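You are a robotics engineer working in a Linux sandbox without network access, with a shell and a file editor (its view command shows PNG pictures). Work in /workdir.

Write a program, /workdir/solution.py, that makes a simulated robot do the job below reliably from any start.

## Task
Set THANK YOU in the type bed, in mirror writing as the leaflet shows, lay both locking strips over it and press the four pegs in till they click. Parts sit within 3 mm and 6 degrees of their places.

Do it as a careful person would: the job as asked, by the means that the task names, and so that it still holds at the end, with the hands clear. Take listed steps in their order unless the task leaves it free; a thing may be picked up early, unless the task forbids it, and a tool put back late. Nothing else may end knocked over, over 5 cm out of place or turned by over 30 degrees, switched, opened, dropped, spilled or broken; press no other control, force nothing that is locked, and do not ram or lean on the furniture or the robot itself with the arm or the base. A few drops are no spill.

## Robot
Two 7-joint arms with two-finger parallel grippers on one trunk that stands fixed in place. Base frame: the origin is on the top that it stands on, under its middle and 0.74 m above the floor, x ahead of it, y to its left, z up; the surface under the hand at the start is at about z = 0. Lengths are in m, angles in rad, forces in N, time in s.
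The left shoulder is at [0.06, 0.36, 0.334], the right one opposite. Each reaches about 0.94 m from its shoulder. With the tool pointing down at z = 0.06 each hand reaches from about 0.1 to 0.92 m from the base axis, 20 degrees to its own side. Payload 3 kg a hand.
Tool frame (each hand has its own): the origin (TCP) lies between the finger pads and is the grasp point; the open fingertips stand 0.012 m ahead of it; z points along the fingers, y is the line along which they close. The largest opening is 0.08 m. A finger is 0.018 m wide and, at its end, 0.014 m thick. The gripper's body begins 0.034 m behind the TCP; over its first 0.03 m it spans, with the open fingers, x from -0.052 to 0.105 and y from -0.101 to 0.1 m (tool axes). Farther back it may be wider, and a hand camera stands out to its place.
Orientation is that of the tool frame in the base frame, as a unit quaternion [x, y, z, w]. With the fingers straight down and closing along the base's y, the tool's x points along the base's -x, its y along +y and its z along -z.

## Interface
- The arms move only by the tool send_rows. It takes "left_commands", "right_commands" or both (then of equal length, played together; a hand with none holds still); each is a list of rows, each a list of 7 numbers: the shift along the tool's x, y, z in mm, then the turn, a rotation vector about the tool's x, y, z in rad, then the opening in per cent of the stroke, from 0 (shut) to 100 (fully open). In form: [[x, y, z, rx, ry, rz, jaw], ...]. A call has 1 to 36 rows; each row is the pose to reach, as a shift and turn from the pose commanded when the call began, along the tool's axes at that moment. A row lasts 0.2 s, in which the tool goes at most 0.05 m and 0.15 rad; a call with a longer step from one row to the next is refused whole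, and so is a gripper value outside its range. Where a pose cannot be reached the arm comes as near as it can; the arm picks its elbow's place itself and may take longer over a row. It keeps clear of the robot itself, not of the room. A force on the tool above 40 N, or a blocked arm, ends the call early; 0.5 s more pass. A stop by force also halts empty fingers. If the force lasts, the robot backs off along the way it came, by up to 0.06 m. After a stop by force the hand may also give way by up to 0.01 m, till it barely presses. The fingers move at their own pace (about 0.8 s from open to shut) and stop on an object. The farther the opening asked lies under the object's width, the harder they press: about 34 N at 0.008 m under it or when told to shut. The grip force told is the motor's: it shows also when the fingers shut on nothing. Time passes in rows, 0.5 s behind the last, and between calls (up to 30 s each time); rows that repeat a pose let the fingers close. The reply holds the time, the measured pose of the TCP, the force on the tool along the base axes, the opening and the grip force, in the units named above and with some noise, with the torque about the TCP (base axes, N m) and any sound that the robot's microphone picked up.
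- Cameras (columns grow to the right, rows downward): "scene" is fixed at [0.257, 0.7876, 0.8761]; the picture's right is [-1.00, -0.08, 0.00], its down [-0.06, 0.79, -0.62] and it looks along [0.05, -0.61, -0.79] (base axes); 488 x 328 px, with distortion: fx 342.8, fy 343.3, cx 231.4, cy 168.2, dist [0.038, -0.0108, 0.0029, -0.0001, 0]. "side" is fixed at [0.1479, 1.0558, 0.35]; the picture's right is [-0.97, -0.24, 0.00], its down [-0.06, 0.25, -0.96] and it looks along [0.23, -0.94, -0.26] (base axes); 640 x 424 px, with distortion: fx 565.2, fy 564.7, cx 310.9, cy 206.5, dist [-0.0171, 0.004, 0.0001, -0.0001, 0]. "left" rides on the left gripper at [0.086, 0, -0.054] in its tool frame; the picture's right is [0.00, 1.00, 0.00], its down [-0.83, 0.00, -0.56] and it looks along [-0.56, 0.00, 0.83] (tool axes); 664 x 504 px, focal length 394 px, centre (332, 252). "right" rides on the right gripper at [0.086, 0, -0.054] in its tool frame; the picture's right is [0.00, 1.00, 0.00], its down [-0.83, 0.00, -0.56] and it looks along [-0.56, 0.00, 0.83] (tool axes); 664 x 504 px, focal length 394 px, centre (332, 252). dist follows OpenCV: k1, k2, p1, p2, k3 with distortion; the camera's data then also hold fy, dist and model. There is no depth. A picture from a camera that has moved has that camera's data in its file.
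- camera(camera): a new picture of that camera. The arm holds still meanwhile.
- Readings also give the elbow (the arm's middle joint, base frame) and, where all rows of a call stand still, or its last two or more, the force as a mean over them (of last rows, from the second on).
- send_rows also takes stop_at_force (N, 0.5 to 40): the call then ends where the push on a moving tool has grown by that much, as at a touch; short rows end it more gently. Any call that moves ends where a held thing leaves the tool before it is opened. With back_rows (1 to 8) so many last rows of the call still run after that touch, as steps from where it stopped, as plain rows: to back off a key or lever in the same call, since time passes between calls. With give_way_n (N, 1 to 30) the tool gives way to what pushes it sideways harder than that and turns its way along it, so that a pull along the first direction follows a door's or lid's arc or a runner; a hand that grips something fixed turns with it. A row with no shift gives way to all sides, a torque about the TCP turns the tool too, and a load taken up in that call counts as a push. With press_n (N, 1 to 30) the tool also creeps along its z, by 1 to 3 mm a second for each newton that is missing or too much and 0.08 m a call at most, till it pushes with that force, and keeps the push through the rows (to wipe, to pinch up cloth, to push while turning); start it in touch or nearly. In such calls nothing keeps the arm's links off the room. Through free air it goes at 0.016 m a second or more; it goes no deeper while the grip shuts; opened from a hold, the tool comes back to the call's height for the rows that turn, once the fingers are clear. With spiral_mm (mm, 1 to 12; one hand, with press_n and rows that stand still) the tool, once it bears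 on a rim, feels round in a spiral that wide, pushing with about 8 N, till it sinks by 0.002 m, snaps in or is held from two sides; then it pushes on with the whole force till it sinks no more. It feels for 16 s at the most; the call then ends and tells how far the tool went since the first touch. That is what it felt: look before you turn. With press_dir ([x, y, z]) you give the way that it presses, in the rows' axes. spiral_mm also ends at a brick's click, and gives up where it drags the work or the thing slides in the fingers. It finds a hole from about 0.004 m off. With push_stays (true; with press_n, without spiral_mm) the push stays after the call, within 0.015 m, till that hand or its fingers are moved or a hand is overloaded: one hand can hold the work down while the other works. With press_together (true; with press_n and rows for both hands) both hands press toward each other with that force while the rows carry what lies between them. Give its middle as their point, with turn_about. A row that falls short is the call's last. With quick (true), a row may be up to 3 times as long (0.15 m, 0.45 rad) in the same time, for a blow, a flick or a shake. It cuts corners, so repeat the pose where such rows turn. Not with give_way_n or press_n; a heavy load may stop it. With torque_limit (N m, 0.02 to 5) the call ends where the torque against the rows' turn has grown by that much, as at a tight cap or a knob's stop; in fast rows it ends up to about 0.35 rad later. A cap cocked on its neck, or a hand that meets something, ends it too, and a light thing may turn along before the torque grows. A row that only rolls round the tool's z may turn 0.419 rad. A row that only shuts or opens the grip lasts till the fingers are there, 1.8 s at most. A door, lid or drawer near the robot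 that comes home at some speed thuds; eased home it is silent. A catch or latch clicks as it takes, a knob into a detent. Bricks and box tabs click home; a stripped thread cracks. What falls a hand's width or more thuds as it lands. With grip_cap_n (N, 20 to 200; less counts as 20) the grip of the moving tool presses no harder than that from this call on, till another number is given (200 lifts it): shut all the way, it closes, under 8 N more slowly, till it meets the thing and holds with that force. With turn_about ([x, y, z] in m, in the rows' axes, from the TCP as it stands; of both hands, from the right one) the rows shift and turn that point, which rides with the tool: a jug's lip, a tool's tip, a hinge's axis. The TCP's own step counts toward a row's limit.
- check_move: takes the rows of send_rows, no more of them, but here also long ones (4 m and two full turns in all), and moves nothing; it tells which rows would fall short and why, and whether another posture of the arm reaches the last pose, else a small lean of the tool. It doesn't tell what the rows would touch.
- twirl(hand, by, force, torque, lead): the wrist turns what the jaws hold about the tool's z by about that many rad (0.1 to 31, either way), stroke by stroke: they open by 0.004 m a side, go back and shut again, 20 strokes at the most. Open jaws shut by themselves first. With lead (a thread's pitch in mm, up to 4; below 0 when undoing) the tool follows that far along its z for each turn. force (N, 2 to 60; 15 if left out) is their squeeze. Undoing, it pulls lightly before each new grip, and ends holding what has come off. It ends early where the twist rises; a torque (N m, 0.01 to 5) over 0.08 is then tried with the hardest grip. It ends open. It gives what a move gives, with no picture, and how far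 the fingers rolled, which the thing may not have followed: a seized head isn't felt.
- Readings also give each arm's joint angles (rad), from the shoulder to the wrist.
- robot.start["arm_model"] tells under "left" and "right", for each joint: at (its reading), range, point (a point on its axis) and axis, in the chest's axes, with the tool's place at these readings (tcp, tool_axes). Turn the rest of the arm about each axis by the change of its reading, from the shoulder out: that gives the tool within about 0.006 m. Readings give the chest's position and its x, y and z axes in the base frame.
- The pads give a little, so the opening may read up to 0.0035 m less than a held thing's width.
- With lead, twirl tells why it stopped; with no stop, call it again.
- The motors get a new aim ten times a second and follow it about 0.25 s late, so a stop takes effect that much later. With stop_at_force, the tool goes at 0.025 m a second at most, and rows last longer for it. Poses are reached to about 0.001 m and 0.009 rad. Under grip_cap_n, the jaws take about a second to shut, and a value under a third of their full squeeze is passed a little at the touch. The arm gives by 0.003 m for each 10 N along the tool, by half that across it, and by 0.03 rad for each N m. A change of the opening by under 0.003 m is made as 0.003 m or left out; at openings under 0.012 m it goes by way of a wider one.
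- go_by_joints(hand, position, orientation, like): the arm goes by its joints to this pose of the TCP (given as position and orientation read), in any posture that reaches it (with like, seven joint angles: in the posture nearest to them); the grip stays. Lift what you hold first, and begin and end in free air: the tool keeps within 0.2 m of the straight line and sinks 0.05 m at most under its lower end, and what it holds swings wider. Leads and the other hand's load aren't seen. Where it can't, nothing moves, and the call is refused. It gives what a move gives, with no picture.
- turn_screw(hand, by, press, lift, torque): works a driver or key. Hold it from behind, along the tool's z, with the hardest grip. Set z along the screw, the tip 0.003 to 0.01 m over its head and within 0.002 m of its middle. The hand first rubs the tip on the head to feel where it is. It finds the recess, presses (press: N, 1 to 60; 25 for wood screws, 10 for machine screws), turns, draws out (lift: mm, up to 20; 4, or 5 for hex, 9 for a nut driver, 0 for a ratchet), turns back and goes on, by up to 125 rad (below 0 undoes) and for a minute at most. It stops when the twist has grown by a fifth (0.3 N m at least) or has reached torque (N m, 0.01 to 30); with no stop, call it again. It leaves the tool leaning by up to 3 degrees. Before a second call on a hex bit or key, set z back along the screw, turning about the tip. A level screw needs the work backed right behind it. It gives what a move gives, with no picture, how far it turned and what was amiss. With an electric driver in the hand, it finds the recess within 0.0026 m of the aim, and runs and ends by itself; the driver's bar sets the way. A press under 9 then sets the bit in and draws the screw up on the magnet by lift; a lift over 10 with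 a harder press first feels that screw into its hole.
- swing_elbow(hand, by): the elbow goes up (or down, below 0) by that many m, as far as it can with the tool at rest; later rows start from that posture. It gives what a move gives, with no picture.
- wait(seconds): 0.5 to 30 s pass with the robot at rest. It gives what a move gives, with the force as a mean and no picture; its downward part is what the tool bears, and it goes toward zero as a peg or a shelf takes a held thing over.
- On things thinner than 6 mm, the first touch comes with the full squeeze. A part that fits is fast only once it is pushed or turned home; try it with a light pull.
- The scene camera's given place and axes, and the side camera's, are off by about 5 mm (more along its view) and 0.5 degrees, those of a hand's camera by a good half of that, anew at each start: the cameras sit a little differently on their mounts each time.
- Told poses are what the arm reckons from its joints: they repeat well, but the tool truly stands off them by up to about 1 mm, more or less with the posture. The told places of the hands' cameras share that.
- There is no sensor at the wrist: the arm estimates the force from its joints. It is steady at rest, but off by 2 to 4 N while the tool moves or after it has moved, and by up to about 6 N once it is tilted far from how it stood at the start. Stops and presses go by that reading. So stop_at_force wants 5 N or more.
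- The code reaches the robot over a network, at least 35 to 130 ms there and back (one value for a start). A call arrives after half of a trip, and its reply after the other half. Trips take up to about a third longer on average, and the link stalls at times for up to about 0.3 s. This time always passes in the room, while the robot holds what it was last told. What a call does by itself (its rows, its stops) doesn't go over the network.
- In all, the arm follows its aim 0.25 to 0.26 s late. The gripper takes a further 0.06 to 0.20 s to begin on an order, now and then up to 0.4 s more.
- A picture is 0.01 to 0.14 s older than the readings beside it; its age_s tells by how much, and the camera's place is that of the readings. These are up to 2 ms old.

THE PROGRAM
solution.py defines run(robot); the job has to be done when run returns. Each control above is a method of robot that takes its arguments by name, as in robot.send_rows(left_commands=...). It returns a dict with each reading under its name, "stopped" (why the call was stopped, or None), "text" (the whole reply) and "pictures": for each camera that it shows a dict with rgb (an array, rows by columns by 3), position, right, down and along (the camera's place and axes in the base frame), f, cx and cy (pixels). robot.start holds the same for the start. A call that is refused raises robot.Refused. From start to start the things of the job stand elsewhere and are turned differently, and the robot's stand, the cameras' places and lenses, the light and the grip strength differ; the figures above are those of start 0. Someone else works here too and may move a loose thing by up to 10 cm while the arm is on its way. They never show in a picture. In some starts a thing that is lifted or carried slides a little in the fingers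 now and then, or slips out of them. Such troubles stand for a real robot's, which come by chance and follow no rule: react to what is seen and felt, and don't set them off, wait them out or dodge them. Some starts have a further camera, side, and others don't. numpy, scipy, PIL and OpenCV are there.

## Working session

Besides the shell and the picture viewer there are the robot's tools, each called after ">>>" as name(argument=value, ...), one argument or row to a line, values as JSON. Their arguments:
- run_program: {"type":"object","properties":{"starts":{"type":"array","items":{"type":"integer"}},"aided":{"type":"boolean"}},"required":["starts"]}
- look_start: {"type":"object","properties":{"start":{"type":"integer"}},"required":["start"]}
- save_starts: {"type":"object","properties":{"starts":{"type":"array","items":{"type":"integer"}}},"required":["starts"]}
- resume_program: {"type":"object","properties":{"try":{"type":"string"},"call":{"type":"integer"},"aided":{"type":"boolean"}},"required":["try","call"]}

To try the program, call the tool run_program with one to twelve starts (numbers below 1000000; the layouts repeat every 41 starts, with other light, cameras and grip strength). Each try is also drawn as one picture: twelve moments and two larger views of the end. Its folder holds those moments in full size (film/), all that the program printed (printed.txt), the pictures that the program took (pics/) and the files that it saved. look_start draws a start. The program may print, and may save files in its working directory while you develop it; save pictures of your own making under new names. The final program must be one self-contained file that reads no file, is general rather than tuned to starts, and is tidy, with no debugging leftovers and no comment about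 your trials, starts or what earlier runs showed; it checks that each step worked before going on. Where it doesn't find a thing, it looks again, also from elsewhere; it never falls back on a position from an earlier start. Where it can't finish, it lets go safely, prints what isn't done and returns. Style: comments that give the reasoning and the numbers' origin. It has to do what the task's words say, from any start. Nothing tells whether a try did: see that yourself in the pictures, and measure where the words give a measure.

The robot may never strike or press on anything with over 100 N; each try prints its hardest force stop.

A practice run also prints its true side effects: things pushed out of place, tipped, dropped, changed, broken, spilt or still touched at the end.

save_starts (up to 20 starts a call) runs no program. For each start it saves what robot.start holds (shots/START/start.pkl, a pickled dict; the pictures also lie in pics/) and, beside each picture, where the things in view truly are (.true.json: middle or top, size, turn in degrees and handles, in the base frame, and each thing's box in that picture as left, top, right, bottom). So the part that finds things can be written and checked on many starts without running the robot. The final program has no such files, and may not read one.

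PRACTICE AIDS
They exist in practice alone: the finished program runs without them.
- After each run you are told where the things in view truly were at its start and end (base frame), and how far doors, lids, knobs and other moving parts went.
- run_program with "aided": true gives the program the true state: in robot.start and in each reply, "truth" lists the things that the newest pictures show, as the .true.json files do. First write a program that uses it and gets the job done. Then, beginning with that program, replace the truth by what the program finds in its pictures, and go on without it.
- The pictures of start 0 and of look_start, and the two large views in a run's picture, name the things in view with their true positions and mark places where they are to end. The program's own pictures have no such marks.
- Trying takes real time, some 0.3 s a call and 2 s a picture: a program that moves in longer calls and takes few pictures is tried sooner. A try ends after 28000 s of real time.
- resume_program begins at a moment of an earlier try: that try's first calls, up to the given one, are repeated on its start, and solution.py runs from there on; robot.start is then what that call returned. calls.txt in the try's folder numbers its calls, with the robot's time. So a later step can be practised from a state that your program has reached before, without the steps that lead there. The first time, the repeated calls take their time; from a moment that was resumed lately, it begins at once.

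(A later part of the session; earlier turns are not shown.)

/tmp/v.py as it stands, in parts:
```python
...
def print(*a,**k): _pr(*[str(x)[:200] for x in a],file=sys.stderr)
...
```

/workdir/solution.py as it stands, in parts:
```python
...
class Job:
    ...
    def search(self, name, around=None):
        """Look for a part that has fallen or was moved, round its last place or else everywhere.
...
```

>>> run_program(
  starts=[123,128,133,134,135,136,137,138,139,140,141,142],
)

```text
start 123: the program ran to its end; ended at 1109 s after 758 calls; force stops 0; side effects: none; picture: runs/058_start123/film.png
truly, at the start (base frame, m): letter t block middle [0.382, 0.247, 0.019], turned -94.0 degrees; letter h block middle [0.29, -0.015, 0.019], turned 174.0 degrees; letter a block middle [0.429, 0.376, 0.019], turned 89.0 degrees; letter n block middle [0.449, -0.023, 0.019], turned 23.0 degrees; letter k block middle [0.141, 0.199, 0.019], turned -81.0 degrees; long locking strip middle [0.33, 0.424, 0.004], turned 95.0 degrees; letter y block middle [0.264, -0.176, 0.019], turned -162.0 degrees; letter o block middle [0.187, 0.322, 0.019], turned -32.0 degrees; letter u block middle [0.08, 0.042, 0.019], turned 19.0 degrees; short locking strip middle [0.417, 0.127, 0.004], turned -38.0 degrees; locking peg middle [0.452, 0.255, 0.009], turned 30.0 degrees; locking peg middle [0.341, 0.222, 0.009], turned 92.0 degrees; locking peg middle [0.077, -0.214, 0.009], turned 158.0 degrees; locking peg middle [0.515, -0.07, 0.009], turned -60.0 degrees; leaflet middle [0.605, 0.252, 0.133], turned -91.0 degrees; carton of blank cards middle [0.64, -0.47, 0.035], turned -83.0 degrees
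truly, at the end (base frame, m): letter t block middle [0.289, 0.09, 0.031], turned -90.0 degrees; letter h block middle [0.289, 0.12, 0.031], turned 90.0 degrees; letter a block middle [0.289, 0.15, 0.031], turned -90.0 degrees; letter n block middle [0.289, 0.18, 0.031], turned 90.0 degrees; letter k block middle [0.289, 0.21, 0.031], turned -90.0 degrees; long locking strip middle [0.289, 0.15, 0.03], turned 90.0 degrees; letter y block middle [0.231, 0.12, 0.031], turned -90.0 degrees; letter o block middle [0.231, 0.15, 0.031], turned -90.0 degrees; letter u block middle [0.231, 0.18, 0.031], turned -90.0 degrees; short locking strip middle [0.231, 0.15, 0.03], turned -90.0 degrees; locking peg middle [0.289, 0.24, 0.034], turned 106.0 degrees; locking peg middle [0.289, 0.06, 0.034], turned 77.0 degrees; locking peg middle [0.231, 0.09, 0.034], turned -106.0 degrees; locking peg middle [0.231, 0.21, 0.034], turned 76.0 degrees; letter e block middle [0.235, 0.46, 0.019], turned -75.0 degrees
Notice: a peg slipped out of the left hand; looking for it.
Done: THANK YOU is set, both strips lie over it and all four pegs clicked.

start 128: the program ran to its end; ended at 992 s after 681 calls; force stops 0; side effects: none; picture: runs/058_start128/film.png
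truly, at the start (base frame, m): letter t block middle [0.453, 0.28, 0.019], turned 166.0 degrees; letter h block middle [0.431, 0.209, 0.019], turned -22.0 degrees; letter a block middle [0.286, 0.355, 0.019], turned 115.0 degrees; letter n block middle [0.343, -0.25, 0.019], turned 143.0 degrees; letter k block middle [0.349, 0.338, 0.019], turned 87.0 degrees; long locking strip middle [0.473, 0.486, 0.004], turned 175.0 degrees; letter y block middle [0.5, -0.051, 0.019], turned -111.0 degrees; letter o block middle [0.532, 0.162, 0.019], turned 82.0 degrees; letter u block middle [0.125, 0.032, 0.019], turned -47.0 degrees; short locking strip middle [0.431, 0.067, 0.004], turned 118.0 degrees; locking peg middle [0.524, -0.187, 0.009], turned -74.0 degrees; locking peg middle [0.517, 0.052, 0.009], turned 136.0 degrees; locking peg middle [0.523, -0.099, 0.009], turned 82.0 degrees; locking peg middle [0.375, -0.085, 0.009], turned -15.0 degrees; leaflet middle [0.664, 0.089, 0.133], turned -90.0 degrees; carton of blank cards middle [0.69, -0.52, 0.035], turned -83.0 degrees
truly, at the end (base frame, m): letter t block middle [0.339, 0.04, 0.031], turned -90.0 degrees; letter h block middle [0.339, 0.07, 0.031], turned -90.0 degrees; letter a block middle [0.339, 0.1, 0.031], turned -90.0 degrees; letter n block middle [0.339, 0.13, 0.031], turned 90.0 degrees; letter k block middle [0.339, 0.16, 0.031], turned -90.0 degrees; long locking strip middle [0.339, 0.1, 0.03], turned 90.0 degrees; letter y block middle [0.281, 0.07, 0.031], turned -90.0 degrees; letter o block middle [0.281, 0.1, 0.031], turned -90.0 degrees; letter u block middle [0.281, 0.13, 0.031], turned -90.0 degrees; short locking strip middle [0.281, 0.1, 0.03], turned 90.0 degrees; locking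 peg middle [0.281, 0.04, 0.034], turned -103.0 degrees; locking peg middle [0.339, 0.01, 0.034], turned 77.0 degrees; locking peg middle [0.281, 0.16, 0.034], turned 105.0 degrees; locking peg middle [0.339, 0.19, 0.034], turned -105.0 degrees; letter e block middle [0.285, 0.41, 0.019], turned -75.0 degrees
Done: THANK YOU is set, both strips lie over it and all four pegs clicked.

start 133: the program ran to its end; ended at 959 s after 637 calls; force stops 0; side effects: none; picture: runs/058_start133/film.png
truly, at the start (base frame, m): letter t block middle [0.147, 0.163, 0.019], turned 133.0 degrees; letter h block middle [0.164, 0.028, 0.019], turned -15.0 degrees; letter a block middle [0.405, 0.236, 0.019], turned -23.0 degrees; letter n block middle [0.14, -0.169, 0.019], turned -79.0 degrees; letter k block middle [0.328, 0.319, 0.019], turned 179.0 degrees; long locking strip middle [0.301, 0.519, 0.004], turned -5.0 degrees; letter y block middle [0.302, -0.029, 0.019], turned 105.0 degrees; letter o block middle [0.156, 0.083, 0.019], turned 160.0 degrees; letter u block middle [0.428, 0.028, 0.019], turned 71.0 degrees; short locking strip middle [0.419, 0.17, 0.004], turned -2.0 degrees; locking peg middle [0.358, -0.204, 0.009], turned 25.0 degrees; locking peg middle [0.337, -0.086, 0.009], turned -166.0 degrees; locking peg middle [0.447, 0.079, 0.009], turned 20.0 degrees; locking peg middle [0.089, 0.013, 0.009], turned 43.0 degrees; leaflet middle [0.614, 0.15, 0.133], turned -90.0 degrees; letter e block middle [0.235, 0.46, 0.019], turned -75.0 degrees
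truly, at the end (base frame, m): letter t block middle [0.289, 0.09, 0.031], turned -90.0 degrees; letter h block middle [0.289, 0.12, 0.031], turned -90.0 degrees; letter a block middle [0.289, 0.15, 0.031], turned -90.0 degrees; letter n block middle [0.289, 0.18, 0.031], turned 90.0 degrees; letter k block middle [0.289, 0.21, 0.031], turned -90.0 degrees; long locking strip middle [0.289, 0.15, 0.03], turned -90.0 degrees; letter y block middle [0.231, 0.12, 0.031], turned -90.0 degrees; letter o block middle [0.231, 0.15, 0.031], turned 90.0 degrees; letter u block middle [0.231, 0.18, 0.031], turned -90.0 degrees; short locking strip middle [0.232, 0.15, 0.03], turned 90.0 degrees; locking peg middle [0.231, 0.09, 0.034], turned -100.0 degrees; locking peg middle [0.289, 0.24, 0.034], turned 91.0 degrees; locking peg middle [0.289, 0.06, 0.034], turned -76.0 degrees; locking peg middle [0.231, 0.21, 0.034], turned 75.0 degrees; letter e block middle [0.235, 0.46, 0.019], turned -75.0 degrees
Done: THANK YOU is set, both strips lie over it and all four pegs clicked.

start 134: the program ran to its end; ended at 1107 s after 717 calls; force stops 0; side effects: none; picture: runs/058_start134/film.png
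truly, at the start (base frame, m): letter t block middle [0.194, 0.265, 0.019], turned 94.0 degrees; letter h block middle [0.489, -0.291, 0.019], turned -161.0 degrees; letter a block middle [0.297, 0.286, 0.019], turned 165.0 degrees; letter n block middle [0.31, -0.093, 0.019], turned 24.0 degrees; letter k block middle [0.423, 0.225, 0.019], turned -28.0 degrees; long locking strip middle [0.369, 0.396, 0.004], turned -86.0 degrees; letter y block middle [0.572, -0.258, 0.019], turned 154.0 degrees; letter o block middle [0.215, -0.023, 0.019], turned 135.0 degrees; letter u block middle [0.357, -0.261, 0.019], turned -20.0 degrees; short locking strip middle [0.486, 0.156, 0.004], turned 90.0 degrees; locking peg middle [0.419, 0.175, 0.009], turned -168.0 degrees; locking peg middle [0.515, -0.12, 0.009], turned 113.0 degrees; locking peg middle [0.258, -0.347, 0.009], turned -48.0 degrees; locking peg middle [0.148, -0.161, 0.009], turned -174.0 degrees; leaflet middle [0.665, 0.095, 0.133], turned -91.0 degrees; letter l block middle [0.28, -0.145, 0.019], turned -110.0 degrees
truly, at the end (base frame, m): letter t block middle [0.339, 0.04, 0.031], turned -90.0 degrees; letter h block middle [0.339, 0.07, 0.031], turned -90.0 degrees; letter a block middle [0.339, 0.1, 0.031], turned -90.0 degrees; letter n block middle [0.339, 0.13, 0.031], turned 90.0 degrees; letter k block middle [0.339, 0.16, 0.031], turned -90.0 degrees; long locking strip middle [0.339, 0.1, 0.03], turned 90.0 degrees; letter y block middle [0.281, 0.07, 0.031], turned -90.0 degrees; letter o block middle [0.281, 0.1, 0.031], turned 90.0 degrees; letter u block middle [0.281, 0.13, 0.031], turned -90.0 degrees; short locking strip middle [0.281, 0.1, 0.03], turned 90.0 degrees; locking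 peg middle [0.339, 0.19, 0.034], turned -165.0 degrees; locking peg middle [0.281, 0.04, 0.034], turned -104.0 degrees; locking peg middle [0.339, 0.01, 0.034], turned 95.0 degrees; locking peg middle [0.281, 0.16, 0.034], turned 104.0 degrees; letter e block middle [0.285, 0.41, 0.019], turned -75.0 degrees
Notice: block T is no longer where it was; looking for it.
Notice: a peg slipped out of the left hand; looking for it.
Done: THANK YOU is set, both strips lie over it and all four pegs clicked.

start 135: the program ran to its end; ended at 922 s after 652 calls; force stops 0; side effects: none; picture: runs/058_start135/film.png
truly, at the start (base frame, m): letter t block middle [0.371, 0.362, 0.019], turned -128.0 degrees; letter h block middle [0.209, -0.168, 0.019], turned -114.0 degrees; letter a block middle [0.43, 0.196, 0.019], turned -61.0 degrees; letter n block middle [0.474, 0.121, 0.019], turned 14.0 degrees; letter k block middle [0.308, 0.356, 0.019], turned 49.0 degrees; long locking strip middle [0.5, 0.315, 0.004], turned 98.0 degrees; letter y block middle [0.42, -0.014, 0.019], turned 77.0 degrees; letter o block middle [0.408, 0.139, 0.019], turned 73.0 degrees; letter u block middle [0.145, -0.03, 0.019], turned -3.0 degrees; short locking strip middle [0.146, 0.096, 0.004], turned 91.0 degrees; locking peg middle [0.302, 0.249, 0.009], turned -106.0 degrees; locking peg middle [0.564, -0.157, 0.009], turned 61.0 degrees; locking peg middle [0.335, -0.083, 0.009], turned 136.0 degrees; locking peg middle [0.365, -0.318, 0.009], turned -2.0 degrees; leaflet middle [0.654, 0.189, 0.133], turned -90.0 degrees; letter e block middle [0.285, 0.41, 0.019], turned -75.0 degrees
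truly, at the end (base frame, m): letter t block middle [0.339, 0.04, 0.031], turned -90.0 degrees; letter h block middle [0.339, 0.07, 0.031], turned -90.0 degrees; letter a block middle [0.339, 0.1, 0.031], turned -90.0 degrees; letter n block middle [0.339, 0.13, 0.031], turned -90.0 degrees; letter k block middle [0.339, 0.16, 0.031], turned -90.0 degrees; long locking strip middle [0.339, 0.1, 0.03], turned -90.0 degrees; letter y block middle [0.281, 0.07, 0.031], turned -90.0 degrees; letter o block middle [0.281, 0.1, 0.031], turned 90.0 degrees; letter u block middle [0.281, 0.13, 0.031], turned -90.0 degrees; short locking strip middle [0.281, 0.1, 0.03], turned 90.0 degrees; locking peg middle [0.339, 0.19, 0.034], turned 104.0 degrees; locking peg middle [0.339, 0.01, 0.034], turned 95.0 degrees; locking peg middle [0.281, 0.16, 0.034], turned 76.0 degrees; locking peg middle [0.281, 0.04, 0.034], turned -88.0 degrees; letter e block middle [0.285, 0.41, 0.019], turned -75.0 degrees
Notice: block T is no longer where it was; looking for it.
Notice: block A slipped out of the left hand; looking for it.
Notice: the long strip slipped out of the left hand; looking for it.
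Done: THANK YOU is set, both strips lie over it and all four pegs clicked.

start 136: the program ran to its end; ended at 960 s after 656 calls; force stops 0; side effects: none; picture: runs/058_start136/film.png
truly, at the start (base frame, m): letter t block middle [0.176, 0.192, 0.019], turned 99.0 degrees; letter h block middle [0.327, -0.209, 0.019], turned 58.0 degrees; letter a block middle [0.281, 0.182, 0.019], turned 168.0 degrees; letter n block middle [0.509, -0.173, 0.019], turned -175.0 degrees; letter k block middle [0.506, 0.033, 0.019], turned -45.0 degrees; long locking strip middle [0.537, 0.267, 0.004], turned -25.0 degrees; letter y block middle [0.504, -0.088, 0.019], turned 179.0 degrees; letter o block middle [0.191, -0.002, 0.019], turned -97.0 degrees; letter u block middle [0.547, -0.347, 0.019], turned -45.0 degrees; short locking strip middle [0.418, -0.028, 0.004], turned -94.0 degrees; locking peg middle [0.392, -0.292, 0.009], turned -139.0 degrees; locking peg middle [0.131, -0.122, 0.009], turned -20.0 degrees; locking peg middle [0.31, -0.474, 0.009], turned 155.0 degrees; locking peg middle [0.413, -0.134, 0.009], turned 104.0 degrees; leaflet middle [0.657, -0.055, 0.133], turned -89.0 degrees; letter l block middle [0.28, -0.295, 0.019], turned -110.0 degrees
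truly, at the end (base frame, m): letter t block middle [0.339, -0.11, 0.031], turned -90.0 degrees; letter h block middle [0.339, -0.08, 0.031], turned 90.0 degrees; letter a block middle [0.339, -0.05, 0.031], turned -90.0 degrees; letter n block middle [0.339, -0.02, 0.031], turned -90.0 degrees; letter k block middle [0.339, 0.01, 0.031], turned -90.0 degrees; long locking strip middle [0.339, -0.05, 0.03], turned -90.0 degrees; letter y block middle [0.281, -0.08, 0.031], turned -90.0 degrees; letter o block middle [0.281, -0.05, 0.031], turned -90.0 degrees; letter u block middle [0.281, -0.02, 0.031], turned -90.0 degrees; short locking strip middle [0.281, -0.05, 0.03], turned -90.0 degrees; locking peg middle [0.339, -0.14, 0.034], turned -101.0 degrees; locking peg middle [0.281, -0.11, 0.034], turned 105.0 degrees; locking peg middle [0.281, 0.01, 0.034], turned -105.0 degrees; locking peg middle [0.339, 0.04, 0.034], turned 105.0 degrees
Notice: block T is no longer where it was; looking for it.
Done: THANK YOU is set, both strips lie over it and all four pegs clicked.

start 137: the program ran to its end; ended at 1104 s after 727 calls; force stops 0; side effects: none; picture: runs/058_start137/film.png
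truly, at the start (base frame, m): letter t block middle [0.208, 0.184, 0.019], turned 73.0 degrees; letter h block middle [0.355, -0.164, 0.019], turned -17.0 degrees; letter a block middle [0.345, -0.052, 0.019], turned -10.0 degrees; letter n block middle [0.504, -0.098, 0.019], turned 145.0 degrees; letter k block middle [0.091, 0.201, 0.019], turned 87.0 degrees; long locking strip middle [0.436, 0.456, 0.004], turned 61.0 degrees; letter y block middle [0.549, -0.236, 0.019], turned 130.0 degrees; letter o block middle [0.449, -0.007, 0.019], turned -8.0 degrees; letter u block middle [0.268, -0.265, 0.019], turned 164.0 degrees; short locking strip middle [0.44, 0.236, 0.004], turned -93.0 degrees; locking peg middle [0.302, -0.07, 0.009], turned 117.0 degrees; locking peg middle [0.187, -0.207, 0.009], turned 52.0 degrees; locking peg middle [0.383, 0.143, 0.012], turned -6.0 degrees; locking peg middle [0.597, -0.155, 0.009], turned 63.0 degrees; leaflet middle [0.664, 0.1, 0.133], turned -90.0 degrees; letter e block middle [0.285, 0.41, 0.019], turned -75.0 degrees
truly, at the end (base frame, m): letter t block middle [0.339, 0.04, 0.031], turned -90.0 degrees; letter h block middle [0.339, 0.07, 0.031], turned 90.0 degrees; letter a block middle [0.339, 0.1, 0.031], turned -90.0 degrees; letter n block middle [0.339, 0.13, 0.031], turned -90.0 degrees; letter k block middle [0.339, 0.16, 0.031], turned -90.0 degrees; long locking strip middle [0.339, 0.1, 0.03], turned -90.0 degrees; letter y block middle [0.281, 0.07, 0.031], turned -90.0 degrees; letter o block middle [0.281, 0.1, 0.031], turned -90.0 degrees; letter u block middle [0.281, 0.13, 0.031], turned -90.0 degrees; short locking strip middle [0.28, 0.1, 0.03], turned -90.0 degrees; locking peg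 middle [0.339, 0.19, 0.034], turned 88.0 degrees; locking peg middle [0.281, 0.04, 0.034], turned 90.0 degrees; locking peg middle [0.281, 0.16, 0.034], turned -133.0 degrees; locking peg middle [0.339, 0.01, 0.034], turned -76.0 degrees; letter e block middle [0.285, 0.41, 0.019], turned -75.0 degrees
Notice: a peg is no longer where it was; looking for it.
Notice: a peg is no longer where it was; looking for it.
Done: THANK YOU is set, both strips lie over it and all four pegs clicked.

start 138: the program ran to its end; ended at 984 s after 672 calls; force stops 0; side effects: none; picture: runs/058_start138/film.png
truly, at the start (base frame, m): letter t block middle [0.249, 0.284, 0.019], turned 170.0 degrees; letter h block middle [0.333, -0.071, 0.019], turned -136.0 degrees; letter a block middle [0.301, 0.315, 0.019], turned -90.0 degrees; letter n block middle [0.595, -0.217, 0.019], turned 36.0 degrees; letter k block middle [0.506, 0.349, 0.019], turned 133.0 degrees; long locking strip middle [0.427, 0.444, 0.004], turned 81.0 degrees; letter y block middle [0.362, -0.238, 0.019], turned -50.0 degrees; letter o block middle [0.227, 0.403, 0.019], turned 14.0 degrees; letter u block middle [0.135, -0.216, 0.019], turned -31.0 degrees; short locking strip middle [0.45, 0.212, 0.004], turned -9.0 degrees; locking peg middle [0.519, 0.008, 0.009], turned 77.0 degrees; locking peg middle [0.336, 0.236, 0.009], turned 2.0 degrees; locking peg middle [0.155, 0.092, 0.009], turned -71.0 degrees; locking peg middle [0.495, -0.089, 0.009], turned -96.0 degrees; leaflet middle [0.654, 0.119, 0.133], turned -87.0 degrees; letter e block middle [0.285, 0.41, 0.019], turned -75.0 degrees
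truly, at the end (base frame, m): letter t block middle [0.339, 0.04, 0.031], turned -90.0 degrees; letter h block middle [0.339, 0.07, 0.031], turned -90.0 degrees; letter a block middle [0.339, 0.1, 0.031], turned -90.0 degrees; letter n block middle [0.339, 0.13, 0.031], turned 90.0 degrees; letter k block middle [0.339, 0.16, 0.031], turned -90.0 degrees; long locking strip middle [0.339, 0.1, 0.03], turned -90.0 degrees; letter y block middle [0.281, 0.07, 0.031], turned -90.0 degrees; letter o block middle [0.281, 0.1, 0.031], turned 90.0 degrees; letter u block middle [0.281, 0.13, 0.031], turned -90.0 degrees; short locking strip middle [0.281, 0.1, 0.03], turned -90.0 degrees; locking peg middle [0.281, 0.04, 0.034], turned 75.0 degrees; locking peg middle [0.339, 0.19, 0.034], turned 14.0 degrees; locking peg middle [0.281, 0.16, 0.034], turned 105.0 degrees; locking peg middle [0.339, 0.01, 0.034], turned -75.0 degrees; letter e block middle [0.285, 0.41, 0.019], turned -75.0 degrees
Done: THANK YOU is set, both strips lie over it and all four pegs clicked.

start 139: the program ran to its end; ended at 985 s after 660 calls; force stops 0; side effects: none; picture: runs/058_start139/film.png
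truly, at the start (base frame, m): letter t block middle [0.458, 0.064, 0.019], turned 98.0 degrees; letter h block middle [0.466, 0.005, 0.019], turned -146.0 degrees; letter a block middle [0.199, 0.339, 0.019], turned 8.0 degrees; letter n block middle [0.27, -0.094, 0.019], turned -89.0 degrees; letter k block middle [0.407, 0.284, 0.019], turned -163.0 degrees; long locking strip middle [0.464, 0.382, 0.004], turned 18.0 degrees; letter y block middle [0.138, -0.137, 0.019], turned -100.0 degrees; letter o block middle [0.515, 0.152, 0.019], turned 53.0 degrees; letter u block middle [0.332, -0.057, 0.019], turned -129.0 degrees; short locking strip middle [0.172, 0.213, 0.004], turned -83.0 degrees; locking peg middle [0.399, 0.23, 0.009], turned -91.0 degrees; locking peg middle [0.106, 0.023, 0.009], turned 30.0 degrees; locking peg middle [0.158, 0.072, 0.009], turned 177.0 degrees; locking peg middle [0.526, -0.026, 0.009], turned -76.0 degrees; leaflet middle [0.664, 0.1, 0.133], turned -90.0 degrees; letter e block middle [0.285, 0.41, 0.019], turned -75.0 degrees
truly, at the end (base frame, m): letter t block middle [0.339, 0.04, 0.031], turned -90.0 degrees; letter h block middle [0.339, 0.07, 0.031], turned -90.0 degrees; letter a block middle [0.339, 0.1, 0.031], turned -90.0 degrees; letter n block middle [0.339, 0.13, 0.031], turned -90.0 degrees; letter k block middle [0.339, 0.16, 0.031], turned -90.0 degrees; long locking strip middle [0.339, 0.1, 0.03], turned -90.0 degrees; letter y block middle [0.281, 0.07, 0.031], turned -90.0 degrees; letter o block middle [0.281, 0.1, 0.031], turned -90.0 degrees; letter u block middle [0.281, 0.13, 0.031], turned -90.0 degrees; short locking strip middle [0.282, 0.1, 0.03], turned -90.0 degrees; locking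 peg middle [0.339, 0.19, 0.034], turned 101.0 degrees; locking peg middle [0.281, 0.04, 0.034], turned -44.0 degrees; locking peg middle [0.281, 0.16, 0.034], turned 79.0 degrees; locking peg middle [0.339, 0.01, 0.034], turned -76.0 degrees; letter e block middle [0.285, 0.41, 0.019], turned -75.0 degrees
Notice: block H is no longer where it was; looking for it.
Done: THANK YOU is set, both strips lie over it and all four pegs clicked.

start 140: the program ran to its end; ended at 848 s after 599 calls; force stops 0; side effects: none; picture: runs/058_start140/film.png
truly, at the start (base frame, m): letter t block middle [0.501, 0.381, 0.019], turned -96.0 degrees; letter h block middle [0.506, -0.079, 0.019], turned 52.0 degrees; letter a block middle [0.313, 0.365, 0.019], turned 97.0 degrees; letter n block middle [0.217, 0.104, 0.019], turned -1.0 degrees; letter k block middle [0.118, 0.133, 0.019], turned -89.0 degrees; long locking strip middle [0.403, 0.423, 0.004], turned 114.0 degrees; letter y block middle [0.616, -0.157, 0.019], turned 24.0 degrees; letter o block middle [0.199, 0.235, 0.019], turned -28.0 degrees; letter u block middle [0.522, -0.132, 0.019], turned 31.0 degrees; short locking strip middle [0.459, 0.177, 0.004], turned -135.0 degrees; locking peg middle [0.43, 0.003, 0.009], turned -128.0 degrees; locking peg middle [0.333, -0.211, 0.009], turned -167.0 degrees; locking peg middle [0.148, -0.193, 0.009], turned 121.0 degrees; locking peg middle [0.396, -0.282, 0.009], turned 25.0 degrees; leaflet middle [0.664, 0.1, 0.133], turned -90.0 degrees; letter e block middle [0.285, 0.41, 0.019], turned -75.0 degrees
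truly, at the end (base frame, m): letter t block middle [0.339, 0.04, 0.031], turned -90.0 degrees; letter h block middle [0.339, 0.07, 0.031], turned 90.0 degrees; letter a block middle [0.339, 0.1, 0.031], turned -90.0 degrees; letter n block middle [0.339, 0.13, 0.031], turned 90.0 degrees; letter k block middle [0.339, 0.16, 0.031], turned -90.0 degrees; long locking strip middle [0.339, 0.1, 0.03], turned 90.0 degrees; letter y block middle [0.281, 0.07, 0.031], turned -90.0 degrees; letter o block middle [0.281, 0.1, 0.031], turned -91.0 degrees; letter u block middle [0.281, 0.13, 0.031], turned -90.0 degrees; short locking strip middle [0.281, 0.1, 0.03], turned -90.0 degrees; locking peg middle [0.339, 0.19, 0.034], turned -87.0 degrees; locking peg middle [0.339, 0.01, 0.034], turned -97.0 degrees; locking peg middle [0.281, 0.04, 0.034], turned 76.0 degrees; locking peg middle [0.281, 0.16, 0.034], turned 101.0 degrees; letter e block middle [0.285, 0.41, 0.019], turned -75.0 degrees
Done: THANK YOU is set, both strips lie over it and all four pegs clicked.

start 141: the program ran to its end; ended at 1062 s after 729 calls; force stops 0; side effects: none; picture: runs/058_start141/film.png
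truly, at the start (base frame, m): letter t block middle [0.434, 0.236, 0.019], turned -114.0 degrees; letter h block middle [0.257, -0.168, 0.019], turned -157.0 degrees; letter a block middle [0.505, 0.254, 0.019], turned 55.0 degrees; letter n block middle [0.352, -0.073, 0.019], turned 67.0 degrees; letter k block middle [0.208, 0.209, 0.019], turned 89.0 degrees; long locking strip middle [0.418, 0.394, 0.004], turned 111.0 degrees; letter y block middle [0.158, 0.183, 0.019], turned -45.0 degrees; letter o block middle [0.185, 0.373, 0.019], turned 84.0 degrees; letter u block middle [0.316, 0.041, 0.019], turned 120.0 degrees; short locking strip middle [0.483, 0.122, 0.004], turned 124.0 degrees; locking peg middle [0.136, -0.133, 0.009], turned 100.0 degrees; locking peg middle [0.406, 0.012, 0.009], turned 38.0 degrees; locking peg middle [0.479, 0.018, 0.009], turned 160.0 degrees; locking peg middle [0.235, 0.055, 0.009], turned 128.0 degrees; leaflet middle [0.664, 0.2, 0.133], turned -90.0 degrees; letter e block middle [0.285, 0.51, 0.019], turned -75.0 degrees
truly, at the end (base frame, m): letter t block middle [0.339, 0.14, 0.031], turned -90.0 degrees; letter h block middle [0.339, 0.17, 0.031], turned -90.0 degrees; letter a block middle [0.339, 0.2, 0.031], turned -90.0 degrees; letter n block middle [0.339, 0.23, 0.031], turned 90.0 degrees; letter k block middle [0.339, 0.26, 0.031], turned -90.0 degrees; long locking strip middle [0.339, 0.2, 0.03], turned 90.0 degrees; letter y block middle [0.281, 0.17, 0.031], turned -90.0 degrees; letter o block middle [0.281, 0.2, 0.031], turned 90.0 degrees; letter u block middle [0.281, 0.23, 0.031], turned -90.0 degrees; short locking strip middle [0.281, 0.2, 0.03], turned 90.0 degrees; locking peg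 middle [0.281, 0.14, 0.034], turned -104.0 degrees; locking peg middle [0.339, 0.29, 0.034], turned 105.0 degrees; locking peg middle [0.281, 0.26, 0.034], turned 106.0 degrees; locking peg middle [0.339, 0.11, 0.034], turned 105.0 degrees; letter e block middle [0.285, 0.51, 0.019], turned -75.0 degrees
Notice: the short strip slipped out of the right hand; looking for it.
Notice: a peg slipped out of the left hand; looking for it.
Done: THANK YOU is set, both strips lie over it and all four pegs clicked.

start 142: the program ran to its end; ended at 1070 s after 701 calls; force stops 0; side effects: none; picture: runs/058_start142/film.png
truly, at the start (base frame, m): letter t block middle [0.654, 0.292, 0.019], turned -31.0 degrees; letter h block middle [0.074, -0.123, 0.019], turned -161.0 degrees; letter a block middle [0.603, 0.273, 0.019], turned 139.0 degrees; letter n block middle [0.16, 0.167, 0.019], turned 75.0 degrees; letter k block middle [0.378, 0.301, 0.019], turned -178.0 degrees; long locking strip middle [0.245, 0.343, 0.004], turned 46.0 degrees; letter y block middle [0.174, 0.031, 0.019], turned 144.0 degrees; letter o block middle [0.274, -0.007, 0.019], turned -107.0 degrees; letter u block middle [-0.017, 0.111, 0.019], turned 36.0 degrees; short locking strip middle [0.496, 0.244, 0.004], turned 115.0 degrees; locking peg middle [0.238, 0.189, 0.009], turned 126.0 degrees; locking peg middle [0.333, 0.061, 0.009], turned 91.0 degrees; locking peg middle [0.113, 0.03, 0.009], turned -44.0 degrees; locking peg middle [0.423, 0.03, 0.009], turned 2.0 degrees; letter e block middle [0.491, 0.371, 0.019], turned -120.0 degrees; leaflet middle [0.469, -0.136, 0.133], turned -131.0 degrees
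truly, at the end (base frame, m): letter t block middle [0.268, 0.071, 0.031], turned -135.0 degrees; letter h block middle [0.289, 0.092, 0.031], turned 45.0 degrees; letter a block middle [0.31, 0.114, 0.031], turned -135.0 degrees; letter n block middle [0.332, 0.135, 0.031], turned 45.0 degrees; letter k block middle [0.353, 0.157, 0.031], turned -135.0 degrees; long locking strip middle [0.31, 0.114, 0.03], turned -135.0 degrees; letter y block middle [0.248, 0.134, 0.031], turned -135.0 degrees; letter o block middle [0.269, 0.155, 0.031], turned -135.0 degrees; letter u block middle [0.29, 0.176, 0.031], turned -135.0 degrees; short locking strip middle [0.269, 0.155, 0.03], turned 45.0 degrees; locking peg middle [0.374, 0.177, 0.034], turned -1.0 degrees; locking peg middle [0.247, 0.05, 0.034], turned -29.0 degrees; locking peg middle [0.227, 0.112, 0.034], turned 60.0 degrees; locking peg middle [0.312, 0.197, 0.034], turned 61.0 degrees; leaflet middle [0.469, -0.136, 0.133], turned -131.0 degrees
Done: THANK YOU is set, both strips lie over it and all four pegs clicked.
```

```bash
cd /workdir && cp dev/final_v043.py solution.py && md5sum solution.py
```

```text
bc4bf58c876b39207b996b1e1a16f41c  solution.py
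```

```bash
cd /workdir && python - <<'E'
import glob,re,numpy as np
rows=[]
for f in sorted(glob.glob('runs/058_start*/log.txt')):
    for l in open(f):
        m=re.search(r"#(\d+) t[\d.]+ (\w+) (\w+) (\{.*?\}) \[(.*?)\] F \[(.*?)\]",l)
        if m:
            F=np.array(m[6].split(),float); rows.append((np.linalg.norm(F),f.split('/')[1],m[1],m[2],m[4],l.strip()[-70:]))
rows.sort(reverse=True)
for r in rows[:14]: print(f'{r[0]:.1f}',*r[1:])
import collections
c=collections.defaultdict(list)
for r in rows: c[r[4]].append(r[0])
for k,v in c.items(): print(k,len(v),round(max(v),1))
E
grep -h -E "ODD|REFUSED|blocked" runs/058_start*/log.txt | cut -c1-200 | head; md5sum solution.py
```

```text
31.1 058_start133 582 send_rows {'stop_at_force': 30} ce': 30} [231.2 207.9  58.1] F [ 0.3 -1.6 31.1] w0.0 {'heard': 'snap'}
29.0 058_start123 622 send_rows {'stop_at_force': 30} ce': 30} [232.3 209.2  58. ] F [-0.4  3.7 28.8] w0.0 {'heard': 'snap'}
28.5 058_start139 468 send_rows {'stop_at_force': 30} ce': 30} [338.7 191.1  59. ] F [ 1.2  1.6 28.4] w0.0 {'heard': 'snap'}
25.5 058_start139 470 send_rows {'stop_at_force': 18} ight {'stop_at_force': 18} [338.3 189.5  58.7] F [ 1.   3.5 25.2] w0.0
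19.9 058_start136 528 send_rows {'stop_at_force': 22} : 22} [ 338.7 -140.1   58.2] F [ 0.9 -7.7 18.3] w0.0 {'heard': 'snap'}
19.7 058_start140 535 send_rows {'stop_at_force': 22} ce': 22} [281.8 162.1  58.3] F [ 3.3  4.  19. ] w0.0 {'heard': 'snap'}
19.4 058_start137 395 send_rows {'stop_at_force': 22} ce': 22} [340.2 190.2  58.4] F [ 3.4  2.7 18.9] w0.0 {'heard': 'snap'}
19.4 058_start137 668 send_rows {'stop_at_force': 22} ce': 22} [281.8 160.7  58.5] F [ 1.9  1.7 19.2] w0.0 {'heard': 'snap'}
19.3 058_start134 204 send_rows {'press_n': 11, 'spiral_mm': 4} .9] F [ -1.9 -15.1  11.9] w23.3 {'first touch': [0.0005, 0.0002, 0.0]}
18.3 058_start141 615 send_rows {'stop_at_force': 18} ight {'stop_at_force': 18} [279.7 258.3  57.8] F [-2.4  0.7 18.1] w0.0
18.1 058_start139 581 send_rows {'stop_at_force': 22} ce': 22} [280.7 160.2  59. ] F [ 1.   1.9 18. ] w0.0 {'heard': 'snap'}
17.6 058_start141 479 send_rows {'stop_at_force': 18} ight {'stop_at_force': 18} [337.6 288.   57.9] F [-1.8 -1.9 17.4] w0.0
17.5 058_start141 477 send_rows {'stop_at_force': 22} ce': 22} [338.4 290.7  57.8] F [ 0.9  3.2 17.2] w0.0 {'heard': 'snap'}
17.4 058_start128 385 send_rows {'press_n': 11, 'spiral_mm': 4} -0.0079]} it sank and bears again, or is held from two sides; the comm
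{'stop_at_force': 30} 22 31.1
{'stop_at_force': 18} 48 25.5
{'stop_at_force': 22} 47 19.9
{'press_n': 11, 'spiral_mm': 4} 88 19.3
{'stop_at_force': 7} 168 15.6
{'stop_at_force': 10} 333 5.3
{'stop_at_force': 15} 233 5.2
{'stop_at_force': 6} 59 4.9
{'stop_at_force': 8} 227 4.7
{} 62 4.2
    ODD joints 0.27 None
    ODD joints 0.19 None
    ODD joints 0.25 None
    ODD joints 0.56 stopped (left hand): the held thing left the tool; the commanded pose is now the measured one
      ODD joints 0.17 None
    ODD joints 0.16 None
  ODD joints 0.15 None
  ODD joints 0.33 None
  ODD joints 0.67 None
      #122 REFUSED go_by_joints it found no way there; nothing moved
bc4bf58c876b39207b996b1e1a16f41c  solution.py
```

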